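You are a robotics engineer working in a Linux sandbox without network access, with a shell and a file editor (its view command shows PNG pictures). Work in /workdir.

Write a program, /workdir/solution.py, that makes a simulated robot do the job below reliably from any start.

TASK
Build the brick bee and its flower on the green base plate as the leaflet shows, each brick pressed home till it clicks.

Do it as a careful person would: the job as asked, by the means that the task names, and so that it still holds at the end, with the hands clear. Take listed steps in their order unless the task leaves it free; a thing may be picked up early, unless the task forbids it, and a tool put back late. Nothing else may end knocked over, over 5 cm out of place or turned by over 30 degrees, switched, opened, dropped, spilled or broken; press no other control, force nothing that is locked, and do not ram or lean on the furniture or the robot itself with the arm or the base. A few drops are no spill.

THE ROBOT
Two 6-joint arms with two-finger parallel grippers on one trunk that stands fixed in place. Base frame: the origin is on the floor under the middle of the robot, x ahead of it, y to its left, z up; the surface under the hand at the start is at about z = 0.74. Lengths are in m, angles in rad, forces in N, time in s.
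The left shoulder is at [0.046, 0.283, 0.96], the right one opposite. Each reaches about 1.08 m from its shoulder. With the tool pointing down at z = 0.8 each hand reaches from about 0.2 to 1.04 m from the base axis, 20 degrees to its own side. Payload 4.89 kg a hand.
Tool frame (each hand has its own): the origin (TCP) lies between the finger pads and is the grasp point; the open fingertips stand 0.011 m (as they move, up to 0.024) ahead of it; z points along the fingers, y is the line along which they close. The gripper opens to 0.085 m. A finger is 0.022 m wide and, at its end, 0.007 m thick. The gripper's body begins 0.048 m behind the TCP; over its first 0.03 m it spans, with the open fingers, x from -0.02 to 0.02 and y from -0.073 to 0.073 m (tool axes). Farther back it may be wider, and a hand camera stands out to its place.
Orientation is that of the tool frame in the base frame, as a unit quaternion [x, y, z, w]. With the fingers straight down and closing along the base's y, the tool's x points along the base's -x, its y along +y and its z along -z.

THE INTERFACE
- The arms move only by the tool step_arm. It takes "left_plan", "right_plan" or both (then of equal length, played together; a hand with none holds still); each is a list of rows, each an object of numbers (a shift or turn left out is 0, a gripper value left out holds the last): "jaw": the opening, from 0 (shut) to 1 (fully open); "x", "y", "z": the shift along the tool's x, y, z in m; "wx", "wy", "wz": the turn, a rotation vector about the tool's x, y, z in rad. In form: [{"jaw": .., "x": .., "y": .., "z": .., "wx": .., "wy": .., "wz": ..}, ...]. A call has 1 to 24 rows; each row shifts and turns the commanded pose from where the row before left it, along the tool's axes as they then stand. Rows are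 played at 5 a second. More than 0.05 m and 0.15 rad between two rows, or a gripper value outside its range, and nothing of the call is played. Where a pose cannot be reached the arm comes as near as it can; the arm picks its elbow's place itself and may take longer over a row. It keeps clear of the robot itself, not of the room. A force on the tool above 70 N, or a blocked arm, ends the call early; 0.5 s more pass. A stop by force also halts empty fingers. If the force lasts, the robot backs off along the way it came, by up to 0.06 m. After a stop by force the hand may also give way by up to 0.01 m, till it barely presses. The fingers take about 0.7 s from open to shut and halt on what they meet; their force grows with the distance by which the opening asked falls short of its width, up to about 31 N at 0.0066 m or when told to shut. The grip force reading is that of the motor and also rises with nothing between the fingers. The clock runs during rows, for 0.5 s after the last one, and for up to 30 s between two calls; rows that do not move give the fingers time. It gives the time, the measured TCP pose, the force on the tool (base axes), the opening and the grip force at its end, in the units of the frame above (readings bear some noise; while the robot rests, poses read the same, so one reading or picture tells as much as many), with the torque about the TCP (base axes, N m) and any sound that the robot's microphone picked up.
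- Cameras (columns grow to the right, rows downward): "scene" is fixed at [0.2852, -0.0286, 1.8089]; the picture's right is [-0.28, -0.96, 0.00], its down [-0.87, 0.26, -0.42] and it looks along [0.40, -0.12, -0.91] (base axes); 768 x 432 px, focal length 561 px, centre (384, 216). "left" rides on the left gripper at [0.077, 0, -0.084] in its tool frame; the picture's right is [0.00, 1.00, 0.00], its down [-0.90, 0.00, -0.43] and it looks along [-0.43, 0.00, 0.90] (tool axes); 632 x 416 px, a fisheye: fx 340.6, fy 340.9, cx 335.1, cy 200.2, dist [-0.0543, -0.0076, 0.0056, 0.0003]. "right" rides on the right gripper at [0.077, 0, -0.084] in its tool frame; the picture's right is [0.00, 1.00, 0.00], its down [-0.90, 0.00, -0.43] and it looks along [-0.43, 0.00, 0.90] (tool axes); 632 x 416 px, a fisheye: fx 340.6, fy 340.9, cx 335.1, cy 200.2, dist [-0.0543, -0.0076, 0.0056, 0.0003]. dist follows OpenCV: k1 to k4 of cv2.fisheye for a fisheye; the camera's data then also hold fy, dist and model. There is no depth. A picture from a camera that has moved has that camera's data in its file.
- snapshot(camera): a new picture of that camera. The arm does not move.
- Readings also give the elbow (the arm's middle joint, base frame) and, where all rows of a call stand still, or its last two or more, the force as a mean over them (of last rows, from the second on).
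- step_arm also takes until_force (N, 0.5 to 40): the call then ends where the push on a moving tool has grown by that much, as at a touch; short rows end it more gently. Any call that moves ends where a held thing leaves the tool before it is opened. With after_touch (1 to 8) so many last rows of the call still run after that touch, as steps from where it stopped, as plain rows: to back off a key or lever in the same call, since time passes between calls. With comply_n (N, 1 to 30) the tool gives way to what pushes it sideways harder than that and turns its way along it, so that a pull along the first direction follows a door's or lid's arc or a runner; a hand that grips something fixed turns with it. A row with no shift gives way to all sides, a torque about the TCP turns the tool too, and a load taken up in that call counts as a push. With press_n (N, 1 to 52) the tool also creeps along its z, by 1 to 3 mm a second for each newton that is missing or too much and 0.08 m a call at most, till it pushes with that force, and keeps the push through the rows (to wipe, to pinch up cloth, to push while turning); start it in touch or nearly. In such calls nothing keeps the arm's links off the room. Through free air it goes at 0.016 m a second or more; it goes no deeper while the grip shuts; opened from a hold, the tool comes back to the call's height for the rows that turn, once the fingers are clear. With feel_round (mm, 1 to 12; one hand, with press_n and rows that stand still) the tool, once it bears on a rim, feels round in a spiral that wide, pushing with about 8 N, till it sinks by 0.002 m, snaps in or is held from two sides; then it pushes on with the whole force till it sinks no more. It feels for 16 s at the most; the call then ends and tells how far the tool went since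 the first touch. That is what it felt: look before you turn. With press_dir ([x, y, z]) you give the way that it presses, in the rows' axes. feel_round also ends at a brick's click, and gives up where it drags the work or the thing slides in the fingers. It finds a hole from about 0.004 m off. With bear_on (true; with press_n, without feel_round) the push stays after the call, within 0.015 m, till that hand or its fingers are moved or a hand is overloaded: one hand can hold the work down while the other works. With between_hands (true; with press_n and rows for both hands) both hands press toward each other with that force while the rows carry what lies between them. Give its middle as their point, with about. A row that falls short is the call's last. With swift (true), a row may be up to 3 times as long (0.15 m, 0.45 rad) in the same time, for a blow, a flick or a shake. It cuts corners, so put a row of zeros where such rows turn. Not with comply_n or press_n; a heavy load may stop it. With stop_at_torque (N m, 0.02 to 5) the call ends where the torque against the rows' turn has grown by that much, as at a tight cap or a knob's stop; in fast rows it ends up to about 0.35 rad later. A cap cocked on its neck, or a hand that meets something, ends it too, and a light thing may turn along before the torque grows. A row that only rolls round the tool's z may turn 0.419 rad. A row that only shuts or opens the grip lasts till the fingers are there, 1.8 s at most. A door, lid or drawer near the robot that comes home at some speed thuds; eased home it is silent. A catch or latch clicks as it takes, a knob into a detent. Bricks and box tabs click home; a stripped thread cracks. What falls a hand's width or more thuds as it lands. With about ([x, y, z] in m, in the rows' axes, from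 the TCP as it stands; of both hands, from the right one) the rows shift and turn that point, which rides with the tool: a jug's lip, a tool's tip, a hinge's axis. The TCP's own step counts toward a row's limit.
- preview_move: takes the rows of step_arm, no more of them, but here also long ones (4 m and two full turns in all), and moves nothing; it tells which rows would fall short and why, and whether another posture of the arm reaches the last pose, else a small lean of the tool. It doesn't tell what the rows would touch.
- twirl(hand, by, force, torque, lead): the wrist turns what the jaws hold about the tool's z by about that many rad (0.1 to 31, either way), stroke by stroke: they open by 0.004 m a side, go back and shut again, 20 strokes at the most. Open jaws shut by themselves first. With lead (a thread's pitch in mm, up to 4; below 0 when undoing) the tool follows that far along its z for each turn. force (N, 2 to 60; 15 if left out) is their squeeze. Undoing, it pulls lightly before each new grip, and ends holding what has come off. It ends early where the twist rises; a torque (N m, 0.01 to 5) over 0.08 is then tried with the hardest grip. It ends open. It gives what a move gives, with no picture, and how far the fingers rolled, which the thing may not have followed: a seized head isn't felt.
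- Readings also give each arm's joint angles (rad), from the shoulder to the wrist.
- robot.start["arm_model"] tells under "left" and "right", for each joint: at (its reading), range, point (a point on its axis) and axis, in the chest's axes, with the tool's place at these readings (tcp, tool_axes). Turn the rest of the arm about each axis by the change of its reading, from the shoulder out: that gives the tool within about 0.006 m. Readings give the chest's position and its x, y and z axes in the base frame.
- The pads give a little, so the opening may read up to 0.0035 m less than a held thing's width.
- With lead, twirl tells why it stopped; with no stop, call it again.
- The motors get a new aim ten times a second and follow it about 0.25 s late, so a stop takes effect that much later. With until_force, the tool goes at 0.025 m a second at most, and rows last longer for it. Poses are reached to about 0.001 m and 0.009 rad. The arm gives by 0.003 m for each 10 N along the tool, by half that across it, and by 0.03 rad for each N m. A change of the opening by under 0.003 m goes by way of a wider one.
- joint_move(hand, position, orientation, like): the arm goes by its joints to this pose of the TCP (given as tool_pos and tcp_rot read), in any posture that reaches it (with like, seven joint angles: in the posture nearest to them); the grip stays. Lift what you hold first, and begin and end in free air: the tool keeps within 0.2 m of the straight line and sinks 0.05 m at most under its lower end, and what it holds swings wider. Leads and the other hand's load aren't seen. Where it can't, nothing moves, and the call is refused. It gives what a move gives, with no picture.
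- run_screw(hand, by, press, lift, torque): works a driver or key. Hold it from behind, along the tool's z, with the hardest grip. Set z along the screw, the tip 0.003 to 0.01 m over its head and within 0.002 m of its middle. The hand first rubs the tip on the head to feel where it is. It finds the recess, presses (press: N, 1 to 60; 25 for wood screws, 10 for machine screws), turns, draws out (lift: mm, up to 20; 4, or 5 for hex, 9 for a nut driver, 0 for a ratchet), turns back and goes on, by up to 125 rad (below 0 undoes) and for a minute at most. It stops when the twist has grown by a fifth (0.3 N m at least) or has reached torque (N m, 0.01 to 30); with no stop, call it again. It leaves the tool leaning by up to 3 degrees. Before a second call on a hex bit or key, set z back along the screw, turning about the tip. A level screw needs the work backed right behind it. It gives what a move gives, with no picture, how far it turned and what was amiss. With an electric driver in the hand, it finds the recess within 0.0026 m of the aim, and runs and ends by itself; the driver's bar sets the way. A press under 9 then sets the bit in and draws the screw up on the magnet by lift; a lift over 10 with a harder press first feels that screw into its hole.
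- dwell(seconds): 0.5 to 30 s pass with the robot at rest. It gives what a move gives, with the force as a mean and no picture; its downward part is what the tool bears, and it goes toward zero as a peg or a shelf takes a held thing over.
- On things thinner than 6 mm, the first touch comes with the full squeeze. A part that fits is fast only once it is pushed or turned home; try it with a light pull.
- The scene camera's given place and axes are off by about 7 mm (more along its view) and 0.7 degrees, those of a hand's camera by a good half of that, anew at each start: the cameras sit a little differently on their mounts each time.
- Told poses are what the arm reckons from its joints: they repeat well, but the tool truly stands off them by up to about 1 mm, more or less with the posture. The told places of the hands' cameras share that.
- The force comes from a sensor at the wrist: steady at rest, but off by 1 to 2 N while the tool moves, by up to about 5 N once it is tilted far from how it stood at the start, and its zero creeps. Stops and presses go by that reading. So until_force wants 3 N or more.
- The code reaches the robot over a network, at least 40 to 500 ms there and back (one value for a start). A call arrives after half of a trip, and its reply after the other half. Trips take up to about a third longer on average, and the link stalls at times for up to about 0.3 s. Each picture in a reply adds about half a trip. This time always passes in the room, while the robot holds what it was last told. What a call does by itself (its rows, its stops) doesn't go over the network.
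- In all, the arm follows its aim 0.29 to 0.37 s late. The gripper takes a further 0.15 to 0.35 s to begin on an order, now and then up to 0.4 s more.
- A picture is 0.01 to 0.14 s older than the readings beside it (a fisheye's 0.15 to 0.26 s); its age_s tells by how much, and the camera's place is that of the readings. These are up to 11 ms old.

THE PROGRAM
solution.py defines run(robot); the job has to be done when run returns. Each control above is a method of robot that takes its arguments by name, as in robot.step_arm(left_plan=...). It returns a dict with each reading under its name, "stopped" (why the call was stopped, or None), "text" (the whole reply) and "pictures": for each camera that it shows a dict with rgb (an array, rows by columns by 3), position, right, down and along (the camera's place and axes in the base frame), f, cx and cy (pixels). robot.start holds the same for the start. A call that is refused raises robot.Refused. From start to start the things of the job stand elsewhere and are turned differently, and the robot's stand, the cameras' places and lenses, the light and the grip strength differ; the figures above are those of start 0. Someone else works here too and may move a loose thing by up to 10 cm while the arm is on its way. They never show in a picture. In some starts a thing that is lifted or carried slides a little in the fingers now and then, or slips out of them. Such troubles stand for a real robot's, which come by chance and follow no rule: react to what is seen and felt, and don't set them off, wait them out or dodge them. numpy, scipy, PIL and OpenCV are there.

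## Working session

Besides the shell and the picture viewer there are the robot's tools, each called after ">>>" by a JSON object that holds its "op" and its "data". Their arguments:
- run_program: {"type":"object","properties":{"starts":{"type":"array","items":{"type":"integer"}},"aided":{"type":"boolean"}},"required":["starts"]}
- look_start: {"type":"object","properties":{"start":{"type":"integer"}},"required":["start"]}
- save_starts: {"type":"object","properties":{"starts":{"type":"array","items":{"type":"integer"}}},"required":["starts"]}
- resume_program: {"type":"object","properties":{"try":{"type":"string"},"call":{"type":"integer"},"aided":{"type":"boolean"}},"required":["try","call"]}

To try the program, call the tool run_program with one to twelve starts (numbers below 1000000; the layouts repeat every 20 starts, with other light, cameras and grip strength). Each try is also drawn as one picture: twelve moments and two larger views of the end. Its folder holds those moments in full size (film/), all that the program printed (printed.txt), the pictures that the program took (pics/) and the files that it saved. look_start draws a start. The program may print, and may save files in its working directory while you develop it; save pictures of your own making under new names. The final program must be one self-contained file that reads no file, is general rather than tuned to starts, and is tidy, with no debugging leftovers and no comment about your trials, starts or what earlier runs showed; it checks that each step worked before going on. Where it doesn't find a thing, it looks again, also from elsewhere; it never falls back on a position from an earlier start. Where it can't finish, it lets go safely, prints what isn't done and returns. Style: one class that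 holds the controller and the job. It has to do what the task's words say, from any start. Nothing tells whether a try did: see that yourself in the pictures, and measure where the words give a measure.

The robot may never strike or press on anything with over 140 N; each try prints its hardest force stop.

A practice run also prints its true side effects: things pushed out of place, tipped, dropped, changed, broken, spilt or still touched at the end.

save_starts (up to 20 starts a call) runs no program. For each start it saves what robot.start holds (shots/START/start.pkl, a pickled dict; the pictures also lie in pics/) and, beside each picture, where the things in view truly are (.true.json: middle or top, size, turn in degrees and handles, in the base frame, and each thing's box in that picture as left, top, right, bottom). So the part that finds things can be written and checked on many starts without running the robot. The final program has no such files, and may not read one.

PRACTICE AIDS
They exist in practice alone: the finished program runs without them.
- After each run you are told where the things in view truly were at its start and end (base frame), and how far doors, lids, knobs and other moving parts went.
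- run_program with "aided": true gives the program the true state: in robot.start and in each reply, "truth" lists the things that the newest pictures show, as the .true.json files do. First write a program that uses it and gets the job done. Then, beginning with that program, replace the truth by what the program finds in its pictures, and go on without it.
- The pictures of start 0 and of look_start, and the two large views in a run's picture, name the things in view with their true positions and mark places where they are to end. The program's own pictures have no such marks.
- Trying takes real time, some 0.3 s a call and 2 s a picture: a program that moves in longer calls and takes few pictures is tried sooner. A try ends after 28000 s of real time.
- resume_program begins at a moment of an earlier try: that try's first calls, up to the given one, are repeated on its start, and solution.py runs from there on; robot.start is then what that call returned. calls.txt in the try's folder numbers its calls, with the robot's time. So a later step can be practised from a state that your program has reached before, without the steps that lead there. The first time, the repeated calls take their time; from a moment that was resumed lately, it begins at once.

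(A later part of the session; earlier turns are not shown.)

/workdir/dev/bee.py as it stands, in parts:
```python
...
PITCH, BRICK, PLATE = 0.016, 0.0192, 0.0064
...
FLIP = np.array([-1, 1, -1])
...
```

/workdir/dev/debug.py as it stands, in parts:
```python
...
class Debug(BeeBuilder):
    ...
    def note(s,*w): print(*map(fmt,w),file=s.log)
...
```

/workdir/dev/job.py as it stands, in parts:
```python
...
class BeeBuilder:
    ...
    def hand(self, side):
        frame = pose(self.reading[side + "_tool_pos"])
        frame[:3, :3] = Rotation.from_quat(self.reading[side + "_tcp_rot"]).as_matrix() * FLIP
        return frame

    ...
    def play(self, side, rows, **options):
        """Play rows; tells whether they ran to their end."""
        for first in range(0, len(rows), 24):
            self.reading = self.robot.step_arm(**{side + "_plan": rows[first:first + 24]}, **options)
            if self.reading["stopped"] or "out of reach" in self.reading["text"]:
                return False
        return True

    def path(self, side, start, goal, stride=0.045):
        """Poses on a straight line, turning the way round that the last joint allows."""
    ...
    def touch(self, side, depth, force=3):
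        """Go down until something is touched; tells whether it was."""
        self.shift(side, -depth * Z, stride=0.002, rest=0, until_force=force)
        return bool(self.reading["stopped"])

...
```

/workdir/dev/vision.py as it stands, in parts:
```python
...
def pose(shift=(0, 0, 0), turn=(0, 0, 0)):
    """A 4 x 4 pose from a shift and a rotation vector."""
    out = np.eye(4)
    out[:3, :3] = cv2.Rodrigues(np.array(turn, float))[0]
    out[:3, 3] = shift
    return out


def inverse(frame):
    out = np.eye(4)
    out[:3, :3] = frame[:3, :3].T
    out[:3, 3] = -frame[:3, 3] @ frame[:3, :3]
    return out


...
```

>>> {"op": "run_program", "data": {"starts": [2,4,5,6]}}

```text
start 2: the program ran to its end; ended at 211 s after 116 calls; force stops 0; side effects: bee is still touched; picture: runs/011_start2/film.png
truly, at the start (base frame, m): green base plate middle [0.629, -0.11, 0.754], turned -89.0 degrees; black two-by-four brick middle [0.464, -0.188, 0.761], turned -87.0 degrees; black two-by-four brick middle [0.768, 0.141, 0.761], turned 176.0 degrees; light green round brick middle [0.738, -0.568, 0.752], turned 79.0 degrees; pink round brick middle [0.515, -0.388, 0.761], turned -110.0 degrees; black two-by-eight building plate middle [0.657, 0.265, 0.754], turned -167.0 degrees; yellow two-by-two brick middle [0.505, -0.102, 0.761], turned -134.0 degrees; black two-by-two brick middle [0.681, -0.487, 0.761], turned -139.0 degrees; yellow two-by-two brick middle [0.497, -0.011, 0.761], turned 27.0 degrees; brown two-by-two brick middle [0.623, -0.395, 0.761], turned -84.0 degrees; yellow two-by-two sloped brick middle [0.724, -0.303, 0.761], turned 77.0 degrees; black two-by-two brick middle [0.67, 0.151, 0.761], turned -23.0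 degrees; yellow two-by-two brick middle [0.732, -0.212, 0.761], turned 178.0 degrees; brown two-by-two brick middle [0.751, -0.088, 0.761], turned 162.0 degrees; white two-by-six building plate middle [0.536, -0.274, 0.754], turned -63.0 degrees; white two-by-six building plate middle [0.508, 0.123, 0.754], turned -3.0 degrees
truly, at the end (base frame, m): green base plate middle [0.64, -0.082, 0.754], turned -85.0 degrees; black two-by-four brick middle [0.636, -0.034, 0.767], turned 5.0 degrees; black two-by-four brick middle [0.631, -0.128, 0.771], turned -179.0 degrees; light green round brick middle [0.738, -0.568, 0.752], turned 79.0 degrees; pink round brick middle [0.515, -0.388, 0.761], turned -110.0 degrees; black two-by-eight building plate middle [0.657, 0.265, 0.754], turned -167.0 degrees; yellow two-by-two brick middle [0.505, -0.102, 0.761], turned -134.0 degrees; black two-by-two brick middle [0.681, -0.487, 0.761], turned -139.0 degrees; yellow two-by-two brick middle [0.497, -0.011, 0.761], turned 27.0 degrees; brown two-by-two brick middle [0.623, -0.395, 0.761], turned -84.0 degrees; yellow two-by-two sloped brick middle [0.724, -0.303, 0.761], turned 77.0 degrees; black two-by-two brick middle [0.67, 0.151, 0.761], turned -23.0 degrees; yellow two-by-two brick middle [0.732, -0.212, 0.761], turned 178.0 degrees; brown two-by-two brick middle [0.751, -0.088, 0.761], turned 162.0 degrees; white two-by-six building plate middle [0.536, -0.274, 0.754], turned -63.0 degrees; white two-by-six building plate middle [0.508, 0.123, 0.754], turned -3.0 degrees
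failed at 2 black 2x4 brick

start 4: the program ran to its end; ended at 201 s after 102 calls; force stops 0; side effects: none; picture: runs/011_start4/film.png
truly, at the start (base frame, m): green base plate middle [0.833, -0.016, 0.754], turned -153.0 degrees; black two-by-four brick middle [0.704, -0.331, 0.761], turned 107.0 degrees; black two-by-four brick middle [0.875, 0.358, 0.761], turned 117.0 degrees; light green round brick middle [0.632, -0.098, 0.761], turned 125.0 degrees; pink round brick middle [0.736, -0.489, 0.752], turned -105.0 degrees; black two-by-eight building plate middle [0.866, 0.147, 0.754], turned 37.0 degrees; yellow two-by-two brick middle [0.866, -0.318, 0.761], turned 179.0 degrees; black two-by-two brick middle [0.687, -0.168, 0.761], turned 170.0 degrees; yellow two-by-two brick middle [0.586, -0.017, 0.752], turned 169.0 degrees; brown two-by-two brick middle [0.691, -0.087, 0.761], turned 22.0 degrees; yellow two-by-two sloped brick middle [0.656, -0.406, 0.761], turned 169.0 degrees; black two-by-two brick middle [0.64, 0.157, 0.761], turned -8.0 degrees; yellow two-by-two brick middle [0.641, -0.02, 0.761], turned 102.0 degrees; brown two-by-two brick middle [0.591, 0.175, 0.752], turned 0.0 degrees; white two-by-six building plate middle [0.843, -0.247, 0.754], turned -3.0 degrees; white two-by-six building plate middle [0.697, 0.454, 0.745], turned 146.0 degrees
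truly, at the end (base frame, m): green base plate middle [0.833, -0.016, 0.754], turned -153.0 degrees; black two-by-four brick middle [0.754, 0.076, 0.761], turned 180.0 degrees; black two-by-four brick middle [0.875, 0.358, 0.761], turned 117.0 degrees; light green round brick middle [0.632, -0.098, 0.761], turned 125.0 degrees; pink round brick middle [0.736, -0.489, 0.752], turned -105.0 degrees; black two-by-eight building plate middle [0.866, 0.147, 0.754], turned 37.0 degrees; yellow two-by-two brick middle [0.866, -0.318, 0.761], turned 179.0 degrees; black two-by-two brick middle [0.687, -0.168, 0.761], turned 170.0 degrees; yellow two-by-two brick middle [0.586, -0.017, 0.752], turned 169.0 degrees; brown two-by-two brick middle [0.691, -0.087, 0.761], turned 22.0 degrees; yellow two-by-two sloped brick middle [0.656, -0.406, 0.761], turned 169.0 degrees; black two-by-two brick middle [0.64, 0.157, 0.761], turned -8.0 degrees; yellow two-by-two brick middle [0.641, -0.02, 0.761], turned 102.0 degrees; brown two-by-two brick middle [0.591, 0.175, 0.752], turned 0.0 degrees; white two-by-six building plate middle [0.843, -0.247, 0.754], turned -3.0 degrees; white two-by-six building plate middle [0.697, 0.454, 0.745], turned 146.0 degrees
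gave up at 1 black 2x4 brick

start 5: the program ran to its end; ended at 141 s after 80 calls; force stops 0; side effects: bee is still touched; picture: runs/011_start5/film.png
truly, at the start (base frame, m): green base plate middle [0.595, -0.067, 0.754], turned -51.0 degrees; black two-by-four brick middle [0.747, -0.056, 0.761], turned -16.0 degrees; black two-by-four brick middle [0.625, 0.12, 0.761], turned 174.0 degrees; light green round brick middle [0.726, -0.543, 0.752], turned 73.0 degrees; pink round brick middle [0.53, -0.24, 0.761], turned -101.0 degrees; black two-by-eight building plate middle [0.693, 0.261, 0.754], turned -120.0 degrees; yellow two-by-two brick middle [0.751, -0.368, 0.761], turned -16.0 degrees; black two-by-two brick middle [0.691, -0.256, 0.761], turned 1.0 degrees; yellow two-by-two brick middle [0.552, 0.226, 0.761], turned -169.0 degrees; brown two-by-two brick middle [0.782, 0.019, 0.761], turned 108.0 degrees; yellow two-by-two sloped brick middle [0.665, -0.327, 0.761], turned 135.0 degrees; black two-by-two brick middle [0.81, 0.219, 0.761], turned 84.0 degrees; yellow two-by-two brick middle [0.489, 0.253, 0.752], turned -10.0 degrees; brown two-by-two brick middle [0.541, 0.152, 0.761], turned -16.0 degrees; white two-by-six building plate middle [0.794, -0.277, 0.754], turned 27.0 degrees; white two-by-six building plate middle [0.731, 0.101, 0.754], turned -159.0 degrees
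truly, at the end (base frame, m): green base plate middle [0.596, -0.067, 0.754], turned -51.0 degrees; black two-by-four brick middle [0.564, -0.032, 0.771], turned 40.0 degrees; black two-by-four brick middle [0.625, 0.12, 0.761], turned 174.0 degrees; light green round brick middle [0.726, -0.543, 0.752], turned 73.0 degrees; pink round brick middle [0.53, -0.24, 0.761], turned -101.0 degrees; black two-by-eight building plate middle [0.693, 0.261, 0.754], turned -120.0 degrees; yellow two-by-two brick middle [0.751, -0.368, 0.761], turned -16.0 degrees; black two-by-two brick middle [0.691, -0.256, 0.761], turned 1.0 degrees; yellow two-by-two brick middle [0.552, 0.226, 0.761], turned -169.0 degrees; brown two-by-two brick middle [0.782, 0.019, 0.761], turned 109.0 degrees; yellow two-by-two sloped brick middle [0.665, -0.327, 0.761], turned 135.0 degrees; black two-by-two brick middle [0.81, 0.219, 0.761], turned 84.0 degrees; yellow two-by-two brick middle [0.489, 0.253, 0.752], turned -10.0 degrees; brown two-by-two brick middle [0.541, 0.152, 0.761], turned -16.0 degrees; white two-by-six building plate middle [0.794, -0.277, 0.754], turned 27.0 degrees; white two-by-six building plate middle [0.731, 0.101, 0.754], turned -158.0 degrees
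failed at 1 black 2x4 brick

start 6: the program ran to its end; ended at 442 s after 228 calls; force stops 0; side effects: bee is still touched; picture: runs/011_start6/film.png
truly, at the start (base frame, m): green base plate middle [0.682, 0.029, 0.754], turned -89.0 degrees; black two-by-four brick middle [0.506, -0.353, 0.76], turned -46.0 degrees; black two-by-four brick middle [0.587, 0.149, 0.761], turned 77.0 degrees; light green round brick middle [0.501, -0.25, 0.756], turned -173.0 degrees; pink round brick middle [0.767, -0.187, 0.761], turned 66.0 degrees; black two-by-eight building plate middle [0.782, 0.303, 0.754], turned -173.0 degrees; yellow two-by-two brick middle [0.729, -0.352, 0.761], turned 121.0 degrees; black two-by-two brick middle [0.774, -0.275, 0.761], turned -170.0 degrees; yellow two-by-two brick middle [0.676, 0.426, 0.761], turned -27.0 degrees; brown two-by-two brick middle [0.617, -0.336, 0.761], turned 5.0 degrees; yellow two-by-two sloped brick middle [0.549, -0.055, 0.761], turned 18.0 degrees; black two-by-two brick middle [0.762, 0.446, 0.761], turned -174.0 degrees; yellow two-by-two brick middle [0.805, -0.017, 0.761], turned 24.0 degrees; brown two-by-two brick middle [0.75, 0.196, 0.761], turned -179.0 degrees; white two-by-six building plate middle [0.707, -0.161, 0.754], turned 98.0 degrees; white two-by-six building plate middle [0.68, 0.318, 0.754], turned 82.0 degrees
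truly, at the end (base frame, m): green base plate middle [0.679, 0.02, 0.754], turned -88.0 degrees; black two-by-four brick middle [0.68, 0.004, 0.767], turned 2.0 degrees; black two-by-four brick middle [0.677, 0.068, 0.767], turned 2.0 degrees; light green round brick middle [0.649, -0.03, 0.767], turned 92.0 degrees; pink round brick middle [0.649, -0.03, 0.786], turned 2.0 degrees; black two-by-eight building plate middle [0.678, 0.051, 0.78], turned 92.0 degrees; yellow two-by-two brick middle [0.676, 0.099, 0.793], turned 2.0 degrees; black two-by-two brick middle [0.774, -0.275, 0.761], turned -170.0 degrees; yellow two-by-two brick middle [0.677, 0.426, 0.761], turned -27.0 degrees; brown two-by-two brick middle [0.618, -0.336, 0.761], turned 5.0 degrees; yellow two-by-two sloped brick middle [0.55, -0.055, 0.761], turned 18.0 degrees; black two-by-two brick middle [0.685, 0.065, 0.797], turned 1.0 degrees; yellow two-by-two brick middle [0.805, -0.017, 0.761], turned 24.0 degrees; brown two-by-two brick middle [0.751, 0.196, 0.761], turned -179.0 degrees; white two-by-six building plate middle [0.707, -0.161, 0.754], turned 98.0 degrees; white two-by-six building plate middle [0.68, 0.318, 0.754], turned 82.0 degrees
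failed at 7 black 2x2 brick
```

```bash
cd /workdir; for s in 2 5; do echo "--- $s"; grep -E "^mount" runs/011_start$s/log.txt; awk '/^===== 1 /{p=1} p' runs/011_start$s/log.txt | grep -vE "snap|examine|STATE" | grep -E "^[^ ]|press_n|until" | cut -c1-150; done
```

```text
--- 2
mount right [0.66 -2.31 -11.02 4.98 -1.09 -3.01] residual 0.1574 -0.0774 level 0.7489 <629.15 -110.64 748.79 | 0.0 0.0 -88.6>
mount left [3.94 4.64 3.73 2.60 -0.87 -7.12] residual 0.1602 -0.03025 level 0.7489 <628.62 -109.14 748.83 | 0.0 0.0 -88.3>
===== 1 black 2x4 brick
pick left True [np.int64(0), np.int64(0)] q 0.7291 moved <0.24 0.29 -0.45 | -0.2 -0.2 -0.1>
gripped 0.0318 0.0317 <0.02 0.14 -31.35 | -0.2 -0.0 0.2>
held q 0.5687 <0.79 0.09 0.12 | 0.1 0.0 0.0> free 0.6563 <0.74 1.06 0.47 | 3.3 -0.2 0.1>
held q 0.6396 <0.51 0.08 0.31 | 0.1 -0.1 -0.0> free 0.735 <0.14 1.26 1.29 | 3.2 -0.7 0.2>
model q 0.8229 <0.08 0.31 0.35 | 0.0 -0.0 -0.0>
held q 0.6617 <-0.05 -0.34 0.35 | 0.2 -0.1 -0.2> free 0.7383 <-0.11 0.79 0.72 | 3.2 -0.7 0.2>
model q 0.8303 <-0.06 0.09 -0.05 | -0.0 -0.0 0.1>
OFF before <0.38 -0.21 6.91 | 0.3 -0.1 -0.2>
   #70 t121.7 l n5 [0.6266, -0.0611, 0.7901] F [0.0, 0.1, 0.5] o 0.0318 {'until_force': 3} stopped in row 4 (left hand): the force on the tool changed
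OFF touch <0.28 -0.01 4.01 | 0.3 -0.1 -0.2>
   #71 t124.5 l n10 [0.6268, -0.0607, 0.7883] F [-0.6, 3.4, 14.5] o 0.0315 {'press_n': 15}  
OFF 15 <0.49 0.26 2.21 | 0.0 -0.1 -0.3> None
   #72 t127.2 l n10 [0.6271, -0.0608, 0.7871] F [-4.1, 5.3, 24.5] o 0.0315 {'press_n': 25}  
OFF 25 <0.97 0.27 1.02 | 0.3 -0.4 -0.3> None
held q 0.4913 <0.31 -0.02 0.13 | -0.0 0.2 -0.0> free 0.4772 <-0.09 -0.17 0.21 | -0.6 1.1 -0.1>
model q 0.8136 <0.43 0.07 -0.00 | 0.0 -0.0 -0.0>
OFF seen <1.18 0.68 1.15 | 0.3 -0.2 -0.3>
   #77 t133.7 l n16 [0.6264, -0.0612, 0.8014] F [0.2, 0.4, 0.3] o 0.0255 {'until_force': 3} stopped in row 3 (left hand): the force on the tool change
   #78 t136.4 l n10 [0.6267, -0.0611, 0.7972] F [-8.7, 6.7, 34.4] o 0.0252 {'press_n': 35}  {'heard': 'click'}
TIPS 35 -6.495 click
===== 2 black 2x4 brick
pick left True [np.int64(0), np.int64(0)] q 0.7472 moved <0.05 -0.09 -0.51 | 0.2 -0.2 0.0>
gripped 0.0315 0.0317 <-0.46 0.15 -31.84 | 0.2 -0.2 -0.2>
held q 0.763 <0.73 0.73 -0.16 | -0.0 -0.2 0.6> free 0.7665 <0.99 0.62 -0.33 | -0.3 -0.6 0.6>
held q 0.7548 <-0.29 -0.05 -0.10 | -0.0 -0.2 -0.1> free 0.7592 <-0.07 -0.12 -0.23 | -0.2 -0.5 -0.1>
model q 0.07988 <5.54 6.66 0.12 | -0.0 0.0 -0.1>
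held q 0.7429 <0.41 -0.03 0.16 | -0.0 -0.1 0.1> free 0.7422 <0.44 -0.10 0.21 | -0.2 -0.3 0.1>
model q 0.101 <5.09 6.76 0.07 | -0.0 0.0 -0.1>
OFF before <0.56 -0.06 6.13 | -0.0 -0.3 -0.1>
   #106 t192.1 l n5 [0.6299, -0.1263, 0.7912] F [0.3, 0.9, 1.0] o 0.0315 {'until_force': 3} stopped in row 4 (left hand): the force on the tool change
OFF touch <0.45 -0.16 3.73 | -0.0 -0.3 -0.1>
   #107 t194.9 l n10 [0.6302, -0.1265, 0.791] F [-2.8, 2.8, 13.4] o 0.0315 {'press_n': 15}  
OFF 15 <0.74 -0.36 3.53 | -0.0 -0.3 -0.0> None
   #108 t197.7 l n10 [0.6306, -0.1266, 0.7898] F [-1.8, 2.2, 22.7] o 0.0315 {'press_n': 25}  
OFF 25 <1.14 -0.60 2.33 | -0.2 -0.2 -0.0> None
held q 0.7235 <0.22 0.08 0.75 | -0.0 -0.1 -0.1> free 0.726 <-0.08 0.07 1.23 | -0.1 -0.1 -0.2>
model q 0.07916 <4.63 6.46 0.17 | -0.0 0.0 -0.1>
OFF seen <1.36 -0.52 3.08 | -0.3 -0.4 -0.2>
   #113 t204.0 l n16 [0.6297, -0.1269, 0.803] F [0.3, 0.1, 0.6] o 0.0252 {'until_force': 3} stopped in row 3 (left hand): the force on the tool change
   #114 t207.0 l n10 [0.6304, -0.1272, 0.8011] F [-6.7, 4.9, 34.3] o 0.0252 {'press_n': 35}  
TIPS 35 -2.607 None
   #115 t209.7 l n10 [0.6307, -0.1274, 0.8009] F [-9.1, 7.8, 50.3] o 0.0252 {'press_n': 50}  
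TIPS 50 -2.807 None
--- 5
mount right [0.12 4.52 -6.63 6.92 3.33 -3.93] residual 0.1839 -0.04945 level 0.7488 <595.53 -66.76 748.71 | 0.0 0.0 -50.4>
mount left [-1.31 -2.36 -0.54 1.66 -2.67 -1.43] residual 0.1856 0.2413 level 0.7488 <595.04 -66.90 749.00 | 0.0 0.0 -50.8>
===== 1 black 2x4 brick
pick left True [np.int64(0), np.int64(0)] q 0.7104 moved <0.40 -0.15 -0.43 | 0.1 -0.3 0.2>
gripped 0.0316 0.0317 <-0.15 0.22 -31.20 | 0.2 0.4 -0.0>
held q 0.7517 <0.48 0.74 -0.16 | -0.0 -0.1 -0.0> free 0.7547 <0.67 0.72 -0.28 | -0.1 -0.4 -0.0>
held q 0.6188 <0.24 0.07 -0.16 | 0.0 -0.0 -0.1> free 0.6255 <0.57 0.04 -0.48 | -0.1 -0.2 -0.0>
model q 0.7611 <-0.05 0.07 0.03 | 0.0 -0.0 0.1>
held q 0.5783 <0.27 -0.18 -0.01 | -0.0 -0.1 -0.0> free 0.5788 <0.39 -0.19 -0.11 | -0.0 -0.2 -0.1>
model q 0.7713 <-0.13 0.25 0.14 | -0.0 -0.0 0.1>
OFF before <-0.57 -0.22 6.00 | -0.1 0.2 0.1>
   #70 t122.1 l n5 [0.5642, -0.0308, 0.791] F [1.1, 0.0, 0.8] o 0.0316 {'until_force': 3} stopped in row 4 (left hand): the force on the tool changed 
OFF touch <-0.43 -0.21 3.90 | -0.1 0.2 0.1>
   #71 t124.9 l n10 [0.5647, -0.0314, 0.79] F [-1.1, -0.7, 13.8] o 0.0316 {'press_n': 15}  
OFF 15 <-0.39 -1.07 2.90 | -0.2 0.1 0.3> None
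   #72 t127.7 l n10 [0.5648, -0.0314, 0.7899] F [-1.8, 0.2, 24.3] o 0.0316 {'press_n': 25}  
OFF 25 <-0.33 -1.19 2.79 | -0.3 0.2 0.3> None
held q 0.5941 <-0.40 0.08 0.31 | 0.0 -0.3 -0.1> free 0.5945 <-0.37 0.10 0.45 | 0.1 -0.7 -0.1>
model q 0.7676 <-0.11 -0.21 -0.04 | -0.0 -0.0 -0.0>
OFF seen <-0.55 -1.23 3.14 | -0.3 -0.1 0.2>
   #77 t134.1 l n16 [0.5646, -0.0315, 0.8036] F [1.4, -0.3, 0.4] o 0.0251 {'until_force': 3} stopped in row 3 (left hand): the force on the tool chang
   #78 t136.9 l n10 [0.5646, -0.0318, 0.8023] F [-4.3, 4.4, 35.7] o 0.0251 {'press_n': 35}  
TIPS 35 -1.406 None
   #79 t139.7 l n10 [0.5649, -0.032, 0.8022] F [-8.2, 3.6, 50.7] o 0.0251 {'press_n': 50}  
TIPS 50 -1.506 None
```

```bash
cd /workdir; sed -n 70,78p runs/011_start5/calls.txt | cut -c1-400; grep -A8 "OFF seen" runs/011_start5/log.txt | cut -c1-150;  for s in 6 4; do echo "--- $s"; grep -E "^mount" runs/011_start$s/log.txt; awk '/^===== 1 /{p=1} p' runs/011_start$s/log.txt | grep -vE "snap|examine|STATE" | grep -E "^[^ ]|press_n" | cut -c1-130; done
```

```text
70 122.1 s step_arm
71 124.9 s step_arm
72 127.7 s step_arm
73 127.7 s snapshot
74 130.1 s step_arm
75 131.6 s step_arm
76 133.0 s step_arm
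77 134.1 s step_arm
78 136.9 s step_arm
OFF seen <-0.55 -1.23 3.14 | -0.3 -0.1 0.2>
   #74 t130.1 l n1 [0.5647, -0.0315, 0.7899] F [0.6, -0.5, 1.0] o 0.0384   
   #75 t131.6 l n4 [0.5646, -0.0314, 0.8037] F [1.1, 0.1, -0.1] o 0.0384   
   #76 t133.0 l n1 [0.5646, -0.0314, 0.8036] F [1.2, -0.2, -0.4] o 0.0251   
   #77 t134.1 l n16 [0.5646, -0.0315, 0.8036] F [1.4, -0.3, 0.4] o 0.0251 {'until_force': 3} stopped in row 3 (left hand): the force on the tool chang
   #78 t136.9 l n10 [0.5646, -0.0318, 0.8023] F [-4.3, 4.4, 35.7] o 0.0251 {'press_n': 35}  
TIPS 35 -1.406 None
   #79 t139.7 l n10 [0.5649, -0.032, 0.8022] F [-8.2, 3.6, 50.7] o 0.0251 {'press_n': 50}  
TIPS 50 -1.506 None
--- 6
mount left [3.47 3.47 -0.88 3.25 2.90 -1.25] residual 0.1654 -0.07938 level 0.7488 <682.49 28.47 748.68 | 0.0 0.0 -88.7>
mount right [-1.53 1.94 -7.38 4.36 2.38 1.13] residual 0.1222 -0.02162 level 0.7488 <681.79 28.52 748.74 | 0.0 0.0 -88.8>
===== 1 black 2x4 brick
pick right True [np.int64(0), np.int64(0)] q 0.5712 moved <0.49 0.46 -0.35 | -0.0 -0.1 -0.2>
gripped 0.0317 0.0317 <0.75 -0.15 -32.16 | -0.3 -0.1 -0.4>
held q 0.4705 <0.17 0.43 -0.14 | 0.0 0.0 0.2> free 0.4693 <0.28 0.60 -0.33 | 0.5 0.1 0.3>
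held q 0.6082 <-0.15 -0.62 -0.00 | 0.1 0.1 0.0> free 0.6105 <-0.33 -0.53 0.14 | 0.3 0.4 0.1>
model q 0.7572 <0.22 0.19 -0.15 | 0.0 -0.0 0.0>
held q 0.5397 <-0.15 0.04 0.07 | 0.0 -0.0 -0.1> free 0.5438 <-0.14 0.25 0.11 | 0.7 -0.2 0.0>
model q 0.7694 <0.02 -0.04 0.35 | 0.0 -0.0 0.0>
OFF before <-0.48 -0.20 6.23 | -0.1 -0.3 -0.1>
OFF touch <0.71 -0.73 3.13 | -0.1 -0.3 -0.1>
   #74 t144.7 r n10 [0.6811, 0.0758, 0.7907] F [-3.4, -3.3, 15.4] o 0.0317 {'press_n': 15}  
OFF 15 <0.91 -0.51 3.13 | 0.1 -0.3 -0.1> None
   #75 t147.6 r n10 [0.6811, 0.0765, 0.786] F [-3.6, -1.3, 22.3] o 0.0317 {'press_n': 25}  {'heard': 'click'}
OFF 25 <0.99 0.19 -1.57 | 0.1 -0.4 -0.2> click
held q 0.5353 <0.32 -0.12 0.36 | -0.0 -0.0 0.2> free 0.536 <-0.08 -0.18 0.81 | -0.2 0.2 0.1>
model q 0.7498 <0.11 0.37 -0.25 | -0.0 -0.0 0.1>
OFF seen <1.01 0.17 -0.96 | 0.1 -0.4 -0.1>
===== 2 black 2x4 brick
pick right True [np.int64(0), np.int64(0)] q 0.6032 moved <0.64 -0.25 -0.25 | -0.0 -0.6 -0.1>
gripped 0.0317 0.0317 <0.24 0.33 -31.41 | 0.2 -0.1 0.1>
held q 0.5873 <0.03 -0.43 -0.09 | -0.0 -0.0 -0.1> free 0.589 <0.12 -0.48 -0.19 | -0.1 -0.2 -0.1>
held q 0.5891 <-0.33 0.47 0.05 | -0.0 -0.0 -0.2> free 0.5881 <-0.38 0.39 0.11 | -0.3 -0.0 -0.2>
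model q 0.69 <-0.21 -0.34 0.10 | -0.0 0.0 -0.1>
held q 0.5638 <0.15 0.17 0.10 | -0.0 -0.1 0.1> free 0.5604 <0.36 0.18 0.01 | 0.0 -0.5 0.1>
model q 0.6761 <-0.32 0.04 0.22 | 0.0 -0.0 0.0>
OFF before <0.28 -0.17 6.33 | -0.0 -0.2 0.0>
OFF touch <-0.13 -0.37 3.33 | -0.0 -0.2 0.0>
   #106 t212.1 r n10 [0.6828, 0.0128, 0.7889] F [-3.5, -2.5, 15.2] o 0.0317 {'press_n': 15}  
OFF 15 <0.48 0.22 2.13 | -0.0 -0.2 0.0> None
   #107 t215.0 r n10 [0.6831, 0.0126, 0.7857] F [-6.8, -3.8, 25.5] o 0.0317 {'press_n': 25}  {'heard': 'click'}
OFF 25 <0.84 0.02 -1.07 | -0.0 -0.3 0.0> click
held q 0.5307 <-0.45 -0.23 0.06 | -0.0 -0.1 0.1> free 0.5287 <-0.45 -0.32 0.11 | -0.3 -0.2 0.0>
model q 0.6668 <0.20 -0.37 -0.18 | 0.0 0.0 0.1>
OFF seen <0.74 -0.02 -0.83 | -0.0 -0.3 0.1>
===== 3 light green round brick
pick right True [np.int64(0), np.int64(0)] q 0.6468 moved <-0.13 0.07 0.01 | -0.2 -0.0 0.1>
gripped 0.0317 0.0317 <-0.28 0.52 -31.33 | -0.2 0.1 -0.0>
held q 0.5664 <-0.20 -0.27 -0.03 | 0.0 -0.1 -0.3> free 0.5942 <1.08 -0.31 -0.99 | -0.1 -1.6 -0.5>
held q 0.5868 <0.74 -0.25 -0.02 | 0.0 -0.1 -0.6> free 0.6062 <1.77 -0.06 -0.78 | 0.5 -1.2 -0.5>
model q 0.3656 <-6.00 -6.18 -0.05 | -0.0 0.0 0.7>
held q 0.5484 <-0.20 -0.05 -0.02 | 0.0 -0.1 0.0> free 0.5589 <0.61 0.08 -0.45 | 0.3 -1.3 0.2>
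model q 0.3423 <-0.03 0.15 0.07 | -0.0 0.0 -0.0>
OFF before <0.39 -0.41 6.95 | -0.1 -0.2 0.0>
OFF touch <0.10 -0.20 2.95 | -0.1 -0.2 0.0>
   #129 t253.3 r n10 [0.6463, -0.031, 0.7863] F [-3.0, -2.8, 15.1] o 0.0317 {'press_n': 15}  {'heard': 'click'}
OFF 15 <0.36 0.04 -0.35 | -0.0 -0.1 0.0> click
held q 0.5133 <0.31 -0.00 -0.01 | 0.0 -0.0 0.1> free 0.5149 <0.74 0.12 -0.29 | 0.4 -0.6 0.3>
model q 0.3245 <0.46 -0.13 0.08 | 0.0 -0.0 0.1>
OFF seen <0.15 0.07 -0.44 | -0.0 -0.1 0.0>
===== 4 pink round brick
pick right True [np.int64(0), np.int64(0)] q 0.6615 moved <0.22 0.35 0.01 | -0.1 -0.2 -0.4>
gripped 0.0317 0.0317 <0.22 0.23 -31.83 | -0.1 -0.0 -0.0>
held q 0.6142 <0.44 -0.32 -0.05 | 0.1 0.0 -0.4> free 0.6211 <0.48 -0.02 -0.18 | 1.0 0.1 -0.1>
held q 0.5444 <0.60 0.04 0.02 | 0.1 -0.0 -0.1> free 0.5427 <0.72 0.42 -0.03 | 1.3 -0.1 0.4>
model q 0.3896 <-0.03 0.04 -0.16 | 0.0 -0.0 0.1>
held q 0.5539 <0.02 -0.11 -0.05 | 0.1 -0.0 -0.0> free 0.5542 <0.02 0.12 -0.11 | 0.8 0.1 0.3>
model q 0.3635 <0.09 0.11 0.07 | -0.0 0.0 -0.0>
OFF before <-0.10 0.48 6.57 | 0.1 0.1 -0.1>
OFF touch <-0.29 0.59 2.67 | 0.1 0.1 -0.1>
   #150 t289.4 r n10 [0.6474, -0.0297, 0.8057] F [-2.7, -2.0, 14.8] o 0.0317 {'press_n': 15}  {'heard': 'click'}
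OFF 15 <-0.28 1.00 -0.63 | -0.1 0.1 -0.1> click
held q 0.5364 <-0.21 -0.02 0.05 | 0.0 0.0 0.0> free 0.5353 <-0.81 0.04 0.59 | 0.3 0.6 -0.0>
model q 0.3464 <-1.14 0.86 0.20 | 0.0 0.0 0.1>
OFF seen <0.58 -0.04 -0.78 | -0.1 0.1 -0.2>
===== 5 black 2x8 plate
pick left True [np.int64(0), np.int64(0)] q 0.7148 moved <0.24 0.07 -0.35 | 0.2 -0.4 -0.0>
gripped 0.0253 0.0254 <0.00 -0.11 -30.94 | -0.1 0.2 0.1>
held q 0.7196 <0.10 -0.23 -0.03 | 0.0 -0.1 0.1> free 0.7191 <0.22 -0.25 -0.19 | -0.1 -0.3 0.1>
held q 0.5645 <0.22 0.66 -0.03 | -0.0 0.1 0.0> free 0.5674 <0.22 0.64 -0.04 | -0.2 0.1 0.0>
model q 0.3659 <-0.07 0.59 -0.33 | -0.0 -0.0 0.2>
held q 0.5702 <0.38 -0.12 0.15 | -0.1 0.0 -0.2> free 0.577 <0.29 -0.33 0.28 | -1.6 0.2 -0.3>
model q 0.3096 <0.24 -0.07 0.13 | 0.0 -0.0 -0.1>
OFF before <-0.21 0.05 6.91 | -0.2 0.1 -0.2>
OFF touch <0.30 0.33 3.51 | -0.2 0.1 -0.2>
   #171 t329.6 l n10 [0.6763, 0.0516, 0.8076] F [-3.3, 3.4, 13.9] o 0.0253 {'press_n': 15}  
OFF 15 <0.05 0.49 2.31 | -0.1 0.1 -0.2> None
   #172 t332.5 l n10 [0.6763, 0.0515, 0.8057] F [-5.7, 4.5, 25.0] o 0.0253 {'press_n': 25}  
OFF 25 <0.15 0.57 0.41 | 0.0 0.1 -0.2> None
   #173 t335.4 l n10 [0.6763, 0.0513, 0.8041] F [-7.8, 3.8, 34.1] o 0.0253 {'press_n': 35}  {'heard': 'click'}
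OFF 35 <0.22 0.52 -1.19 | -0.0 0.3 -0.2> click
held q 0.5957 <0.03 0.34 0.52 | -0.0 -0.2 -0.0> free 0.5997 <-0.09 0.33 0.78 | -0.2 -0.2 -0.0>
model q 0.3174 <-0.02 0.83 -0.24 | 0.0 -0.0 -0.1>
OFF seen <0.27 0.02 -0.43 | -0.1 0.1 -0.1>
===== 6 yellow 2x2 brick
pick right True [np.int64(0), np.int64(0)] q 0.7398 moved <0.23 0.15 -0.02 | -0.0 -0.2 -0.2>
gripped 0.0317 0.0317 <0.23 -0.18 -31.18 | -0.0 0.2 -0.1>
held q 0.7102 <0.65 0.09 0.09 | -0.0 0.1 -0.1> free 0.7115 <0.55 0.12 0.06 | 0.1 0.4 0.0>
held q 0.5805 <0.41 -0.83 0.06 | 0.0 0.0 -0.2> free 0.5808 <0.48 -0.42 -0.12 | 1.1 0.2 0.4>
model q 0.3464 <0.05 -0.97 -0.10 | -0.0 0.0 -0.2>
held q 0.6167 <-0.04 0.41 0.08 | 0.0 0.0 -0.0> free 0.6236 <-0.23 0.66 0.32 | 0.7 0.1 0.4>
model q 0.3253 <0.03 0.37 0.07 | 0.0 -0.0 0.2>
OFF before <0.07 0.47 6.88 | 0.0 0.1 -0.4>
OFF touch <-0.03 0.48 3.88 | 0.0 0.1 -0.4>
   #200 t389.1 r n10 [0.6755, 0.1003, 0.8112] F [-3.1, -2.7, 15.3] o 0.0317 {'press_n': 15}  {'heard': 'click'}
OFF 15 <0.05 0.60 -0.31 | -0.2 -0.2 -0.2> click
held q 0.6148 <0.08 -0.11 0.11 | -0.0 -0.0 0.0> free 0.6139 <-0.15 -0.09 0.53 | 0.1 -0.3 0.1>
model q 0.3049 <-0.31 0.32 -0.00 | 0.0 0.0 0.0>
OFF seen <0.44 0.16 -0.19 | -0.2 -0.2 -0.2>
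===== 7 black 2x2 brick
pick left True [np.int64(0), np.int64(0)] q 0.6401 moved <0.22 -0.19 -0.33 | -0.1 -0.2 -0.3>
gripped 0.0317 0.0317 <-0.05 -0.40 -31.90 | -0.1 -0.0 0.0>
held q 0.57 <-0.31 0.14 -0.19 | -0.0 -0.0 -0.0> free 0.5695 <0.21 -0.14 -1.20 | -0.8 0.3 -0.3>
held q 0.1042 <-0.20 -0.03 -0.01 | -0.0 0.0 -1.0> free 0.1011 <-0.06 -0.22 -0.44 | -0.4 0.5 -1.6>
model q 0.4264 <0.19 0.59 -0.36 | -0.0 0.0 -0.1>
held q 0.1066 <-0.13 0.05 -0.01 | 0.0 -0.0 -0.5> free 0.128 <-0.98 0.38 0.82 | 1.0 0.4 -0.1>
model q 0.4398 <-0.07 0.04 0.49 | 0.0 -0.0 0.1>
OFF before <-0.18 0.49 6.79 | 0.2 -0.1 -0.1>
OFF touch <0.01 0.48 3.88 | 0.2 -0.3 -0.1>
   #219 t425.7 l n10 [0.6773, 0.0665, 0.8165] F [-2.7, 2.5, 16.2] o 0.0317 {'press_n': 15}  
OFF 15 <0.07 0.65 3.68 | -0.1 -0.4 -0.2> None
   #220 t428.6 l n10 [0.6777, 0.0664, 0.8162] F [-4.9, 3.6, 24.4] o 0.0317 {'press_n': 25}  
OFF 25 <0.09 1.13 3.38 | 0.1 -0.2 -0.1> None
held q 0.1142 <-0.07 -0.02 -0.04 | -0.0 0.0 -0.3> free 0.1069 <0.00 -0.12 -0.62 | -0.3 0.9 -0.6>
model q 0.4296 <-0.04 0.32 -0.06 | -0.0 -0.0 -0.1>
OFF seen <0.07 0.75 3.41 | 0.1 -0.2 -0.3>
   #226 t438.4 l n10 [0.6778, 0.0662, 0.832] F [-5.1, 4.3, 35.8] o 0.0077 {'press_n': 35}  
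TIPS 35 3.189 None
   #227 t441.3 l n10 [0.6776, 0.0661, 0.8317] F [-9.3, 3.8, 50.6] o 0.009 {'press_n': 50}  
TIPS 50 2.889 None
--- 4
mount right [-0.76 -4.38 -5.83 3.61 6.96 -1.27] residual 0.1706 -0.1124 level 0.7486 <833.31 -15.98 748.45 | 0.0 0.0 -153.1>
mount left [5.74 0.10 3.64 3.58 -1.34 5.53] residual 0.2049 0.1365 level 0.7486 <832.71 -15.28 748.70 | 0.0 0.0 -153.4>
===== 1 black 2x4 brick
pick right False [np.int64(0), np.int64(0)] q 0.6184 moved <-0.51 0.08 -0.32 | 0.0 0.4 -0.0>
gripped 0.0317 0.0317 <0.56 -0.07 -31.06 | 0.0 -0.4 -180.0>
held q 0.571 <-0.04 -0.29 -0.13 | 0.1 0.0 0.2> free 0.5837 <-0.19 0.00 -0.30 | 1.0 0.2 -0.1>
pick right False [np.int64(0), np.int64(0)] q 0.6278 moved <0.29 0.57 -0.45 | -0.1 0.1 -0.2>
gripped 0.0317 0.0317 <0.36 0.44 -31.44 | 0.3 -0.1 -179.9>
held q 0.6117 <-0.36 0.20 -0.00 | -0.0 -0.0 0.1> free 0.6109 <-0.42 0.19 -0.03 | -0.0 0.1 0.1>
pick right False [np.int64(0), np.int64(0)] q 0.6542 moved <0.19 -0.16 -0.16 | -0.0 0.2 -0.0>
gripped 0.0317 0.0317 <0.28 -0.33 -31.40 | -0.0 0.1 179.7>
held q 0.5969 <-0.43 0.71 -0.18 | 0.0 0.0 0.1> free 0.6005 <-0.61 0.77 -0.37 | 0.2 0.2 0.0>
pick right False [np.int64(0), np.int64(0)] q 0.6388 moved <0.33 -0.62 -0.31 | 0.0 0.4 0.2>
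gripped 0.0317 0.0317 <0.38 -0.39 -32.20 | -0.1 -0.3 -180.0>
held q 0.5677 <-0.46 0.32 -0.14 | 0.0 0.0 -0.1> free 0.5675 <-0.56 0.46 -0.28 | 0.4 0.0 -0.2>
```

```bash
cd /workdir; ls runs/011_start5/state* runs/011_start6/state*; cat > solution.py <<'EOF'
import sys; sys.path.insert(0,'/workdir/dev')
from debug import *
class Exp(Debug):
    def off(s,at): return inverse(s.base@at)@s.hand(s.held.side)@s.held.pose
def run(robot):
    s=Exp(robot,'/workdir/runs/011_start5/state69.pkl'); side=s.held.side
    at=pose((-3*PITCH,0,PLATE),np.pi/2*Z)
    s.touch(side,0.008); print(s.reading['text']); s.note('OFF touch',s.off(at))
    s.play(side,[{'z':0.}]*10,press_n=25); print(s.reading['text']); s.note('OFF',s.off(at))
    s.play(side,[{'z':0.}]*3); s.note('OFF still',s.off(at))
    s.play(side,[{'z':-0.002},{'z':0.},{'z':0.}]); s.note('OFF up2',s.off(at));print(s.reading['text'])
    s.play(side,[{'z':-0.002},{'z':0.},{'z':0.}]); s.note('OFF up2',s.off(at))
    s.play(side,[{'z':-0.004},{'z':0.},{'z':0.}]); s.note('OFF up4',s.off(at))
    s.play(side,[{'z':-0.004},{'z':0.},{'z':0.}]); s.note('OFF up4',s.off(at))
    s.touch(side,0.016); s.note('OFF touch',s.off(at))
    s.play(side,[{'z':0.}]*5,press_n=8); s.note('OFF 8',s.off(at))
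    R=s.hand(side)[:3,:3]
    for d in ((1,0),(0,1),(-1,0),(-1,0),(0,-1),(0,-1),(1,0),(1,0),(0,1),(-1,0)):
        v=(np.r_[d,0]*1e-3@R*FLIP).round(4)
        s.play(side,[dict(zip('xyz',v.tolist())),{'z':0.}],press_n=8); s.note('OFF',d,s.off(at))
    s.play(side,[{'z':0.}]*10,press_n=30); s.note('OFF',s.off(at)); print(s.reading['text'])
EOF
```

```text
runs/011_start5/state69.pkl
runs/011_start6/state104.pkl
runs/011_start6/state127.pkl
runs/011_start6/state148.pkl
runs/011_start6/state169.pkl
runs/011_start6/state198.pkl
runs/011_start6/state217.pkl
runs/011_start6/state72.pkl
```

>>> {"op": "resume_program", "data": {"try": "011_start5", "call": 69}}

```text
start 5: the program ran to its end; ended at 149 s after 20 calls; force stops 0; side effects: bee is still touched; picture: runs/012_start5/film.png
truly, at the start (base frame, m): green base plate middle [0.595, -0.067, 0.754], turned -51.0 degrees; black two-by-four brick middle [0.747, -0.056, 0.761], turned -16.0 degrees; black two-by-four brick middle [0.625, 0.12, 0.761], turned 174.0 degrees; light green round brick middle [0.726, -0.543, 0.752], turned 73.0 degrees; pink round brick middle [0.53, -0.24, 0.761], turned -101.0 degrees; black two-by-eight building plate middle [0.693, 0.261, 0.754], turned -120.0 degrees; yellow two-by-two brick middle [0.751, -0.368, 0.761], turned -16.0 degrees; black two-by-two brick middle [0.691, -0.256, 0.761], turned 1.0 degrees; yellow two-by-two brick middle [0.552, 0.226, 0.761], turned -169.0 degrees; brown two-by-two brick middle [0.782, 0.019, 0.761], turned 108.0 degrees; yellow two-by-two sloped brick middle [0.665, -0.327, 0.761], turned 135.0 degrees; black two-by-two brick middle [0.81, 0.219, 0.761], turned 84.0 degrees; yellow two-by-two brick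 middle [0.489, 0.253, 0.752], turned -10.0 degrees; brown two-by-two brick middle [0.541, 0.152, 0.761], turned -16.0 degrees; white two-by-six building plate middle [0.794, -0.277, 0.754], turned 27.0 degrees; white two-by-six building plate middle [0.731, 0.101, 0.754], turned -159.0 degrees
truly, at the end (base frame, m): green base plate middle [0.595, -0.068, 0.754], turned -50.0 degrees; black two-by-four brick middle [0.565, -0.031, 0.767], turned 40.0 degrees; black two-by-four brick middle [0.625, 0.12, 0.761], turned 174.0 degrees; light green round brick middle [0.726, -0.543, 0.752], turned 73.0 degrees; pink round brick middle [0.53, -0.24, 0.761], turned -101.0 degrees; black two-by-eight building plate middle [0.693, 0.261, 0.754], turned -120.0 degrees; yellow two-by-two brick middle [0.751, -0.368, 0.761], turned -15.0 degrees; black two-by-two brick middle [0.691, -0.256, 0.761], turned 1.0 degrees; yellow two-by-two brick middle [0.552, 0.226, 0.761], turned -169.0 degrees; brown two-by-two brick middle [0.782, 0.019, 0.761], turned 109.0 degrees; yellow two-by-two sloped brick middle [0.665, -0.327, 0.761], turned 135.0 degrees; black two-by-two brick middle [0.81, 0.219, 0.761], turned 84.0 degrees; yellow two-by-two brick middle [0.489, 0.253, 0.752], turned -10.0 degrees; brown two-by-two brick middle [0.541, 0.152, 0.761], turned -16.0 degrees; white two-by-six building plate middle [0.794, -0.277, 0.754], turned 27.0 degrees; white two-by-six building plate middle [0.731, 0.101, 0.754], turned -158.0 degrees
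: [-3.01, 2.6, 21.84]
left_moment: [0.16, 0.29, 0.02]
left_opening: 0.0316
left_gripper_force: 31.3
left_joint angles: [0.531, 0.682, 0.0, 1.609, 2.297, 1.571, 1.225]
left_elbow: [0.2879, 0.2779, 1.2901]
right_tool_pos: [0.419, -0.6001, 1.0185]
right_tcp_rot: [0.0, 1.0, 0.001, 0.0]
right_contact_force: [-0.1, -0.3, -0.2]
right_mean force: [-0.11, -0.1, 0.07]
right_moment: [0.04, -0.01, 0.01]
right_opening: 0.0031
right_gripper_force: 0.1
right_joint angles: [-0.806, -0.227, 0.0, 2.091, 1.862, 1.569, -0.806]
right_elbow: [-0.001, -0.346, 1.374]
left joints allow a turn about the tool's z of: [4.189, -1.745]
chest position: [-0.0004, 0.0002, 0.96]
chest axes: [[1.0, 0.0, 0.0005], [0.0, 1.0, -0.0001], [-0.0005, 0.0001, 1.0]]
t: 127.6
left_tool_pos: [0.5645, -0.0316, 0.7903]
left_tcp_rot: [-0.34, 0.94, -0.003, 0.002]
left_contact_force: [-0.6, 1.3, 17.7]
left_mean force: [-0.87, 1.47, 17.56]
left_moment: [0.11, 0.3, 0.02]
left_opening: 0.0316
left_gripper_force: 31.0
left_joint angles: [0.531, 0.682, 0.0, 1.609, 2.297, 1.569, 1.223]
left_elbow: [0.2879, 0.279, 1.2902]
right_tool_pos: [0.4192, -0.6002, 1.0184]
right_tcp_rot: [0.0, 1.0, 0.001, 0.0]
right_contact_force: [-0.1, 0.2, -0.1]
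right_mean force: [0.15, 0.17, -0.09]
right_moment: [-0.05, -0.01, -0.01]
right_opening: 0.0031
right_gripper_force: 0.0
right_joint angles: [-0.806, -0.227, 0.0, 2.091, 1.862, 1.569, -0.806]
right_elbow: [-0.001, -0.346, 1.374]
left joints allow a turn about the tool's z of: [4.189, -1.745]
chest position: [-0.0003, 0.0001, 0.96]
chest axes: [[1.0, 0.0, 0.0003], [0.0, 1.0, -0.0001], [-0.0003, 0.0001, 1.0]]
t: 149.3
left_tool_pos: [0.5649, -0.0311, 0.7858]
left_tcp_rot: [-0.34, 0.941, -0.004, 0.003]
left_contact_force: [-3.5, 4.4, 30.4]
left_mean force: [-2.66, 3.43, 26.03]
left_moment: [0.15, 0.29, 0.0]
left_opening: 0.0316
left_gripper_force: 31.2
left_joint angles: [0.531, 0.689, 0.0, 1.613, 2.311, 1.571, 1.223]
left_elbow: [0.2889, 0.277, 1.2878]
right_tool_pos: [0.419, -0.6001, 1.019]
right_tcp_rot: [0.0, 1.0, 0.001, 0.0]
right_contact_force: [0.3, -0.5, 0.0]
right_mean force: [0.12, -0.29, 0.04]
right_moment: [0.1, 0.03, -0.01]
right_opening: 0.0031
right_gripper_force: 0.1
right_joint angles: [-0.806, -0.227, 0.0, 2.091, 1.862, 1.569, -0.806]
right_elbow: [-0.001, -0.346, 1.374]
left joints allow a turn about the tool's z of: [4.189, -1.745]
chest position: [-0.0005, 0.0003, 0.9601]
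chest axes: [[1.0, 0.0, 0.0007], [0.0, 1.0, -0.0001], [-0.0007, 0.0001, 1.0]]
heard: click
```

```bash
cd /workdir; cat runs/012*/log.txt | cut -c1-120
```

```text
   #1 t122.1 l n5 [0.5641, -0.0308, 0.7909] F [1.1, 0.0, 0.8] o 0.0316 {'until_force': 3} stopped in row 4 (left hand): 
OFF touch <-0.51 -0.14 3.80 | -0.1 0.2 0.2>
   #2 t124.9 l n10 [0.5644, -0.0314, 0.7903] F [-2.2, 3.2, 25.2] o 0.0316 {'press_n': 25}  
OFF <-0.60 -0.82 3.20 | -0.1 0.1 0.3>
   #3 t126.2 l n3 [0.5644, -0.0315, 0.7903] F [-2.0, 2.9, 25.3] o 0.0316   
OFF still <-0.66 -0.90 3.20 | -0.1 0.1 0.3>
   #4 t127.6 l n3 [0.5645, -0.0316, 0.7903] F [-0.6, 1.3, 17.7] o 0.0316   
OFF up2 <-0.67 -1.10 3.20 | -0.2 0.1 0.3>
   #5 t129.0 l n3 [0.5645, -0.0317, 0.7903] F [0.5, 1.3, 16.2] o 0.0316   
OFF up2 <-0.79 -1.15 3.19 | -0.2 0.2 0.3>
   #6 t130.3 l n3 [0.5643, -0.0319, 0.7903] F [0.8, -1.2, 5.8] o 0.0316   
OFF up4 <-1.08 -1.18 3.19 | -0.2 0.2 0.2>
   #7 t131.7 l n3 [0.5642, -0.0307, 0.7916] F [1.0, 0.6, -0.1] o 0.0316   
OFF up4 <-0.37 -0.13 4.50 | -0.1 0.2 0.2>
   #8 t133.1 l n9 [0.5642, -0.0307, 0.7902] F [1.3, -0.3, 0.4] o 0.0316 {'until_force': 3} stopped in row 4 (left hand):
OFF touch <-0.31 -0.15 3.10 | -0.1 0.1 0.2>
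   #9 t134.8 l n5 [0.5644, -0.0309, 0.7901] F [-2.1, 0.3, 11.0] o 0.0316 {'press_n': 8}  
OFF 8 <-0.34 -0.41 3.00 | -0.1 0.2 0.2>
   #10 t136.0 l n2 [0.5645, -0.0309, 0.7901] F [-2.7, 0.7, 10.9] o 0.0316 {'press_n': 8}  
OFF (1, 0) <-0.27 -0.47 3.00 | -0.1 0.2 0.2>
   #11 t137.2 l n2 [0.5647, -0.0304, 0.789] F [0.8, -0.1, 4.4] o 0.0316 {'press_n': 8}  
OFF (0, 1) <0.10 -0.31 1.89 | -0.2 0.4 0.2>
   #12 t138.3 l n2 [0.5646, -0.0304, 0.7889] F [1.9, 0.1, 7.1] o 0.0316 {'press_n': 8}  
OFF (-1, 0) <0.09 -0.27 1.79 | -0.3 0.3 0.2>
   #13 t139.5 l n2 [0.5645, -0.0303, 0.7888] F [4.1, -0.9, 6.6] o 0.0316 {'press_n': 8}  
OFF (-1, 0) <0.09 -0.27 1.69 | -0.5 0.2 0.1>
   #14 t140.7 l n2 [0.5645, -0.0305, 0.7888] F [1.8, 2.5, 9.0] o 0.0316 {'press_n': 8}  
OFF (0, -1) <0.03 -0.25 1.70 | -0.2 0.1 0.2>
   #15 t141.8 l n2 [0.5644, -0.0308, 0.7887] F [1.0, 6.1, 8.8] o 0.0316 {'press_n': 8}  
OFF (0, -1) <-0.22 -0.35 1.60 | -0.1 0.1 0.2>
   #16 t143.0 l n2 [0.5644, -0.0309, 0.7887] F [-0.6, 4.0, 9.9] o 0.0316 {'press_n': 8}  
OFF (1, 0) <-0.36 -0.47 1.59 | -0.2 0.2 0.2>
   #17 t144.2 l n2 [0.5647, -0.031, 0.7887] F [-2.8, 3.7, 8.5] o 0.0316 {'press_n': 8}  
OFF (1, 0) <-0.27 -0.58 1.60 | 0.1 0.4 0.1>
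   #18 t145.3 l n2 [0.5648, -0.0309, 0.7886] F [-2.1, 0.5, 10.6] o 0.0316 {'press_n': 8}  
OFF (0, 1) <-0.17 -0.68 1.49 | -0.1 0.5 0.1>
   #19 t146.5 l n2 [0.5647, -0.0309, 0.7886] F [2.2, 0.2, 7.7] o 0.0316 {'press_n': 8}  
OFF (-1, 0) <-0.21 -0.70 1.49 | -0.2 0.4 0.2>
   #20 t149.3 l n10 [0.5649, -0.0311, 0.7858] F [-3.5, 4.4, 30.4] o 0.0316 {'press_n': 30}  {'heard': 'click'}
OFF <-0.01 -1.04 -1.30 | -0.3 0.1 0.2>
```

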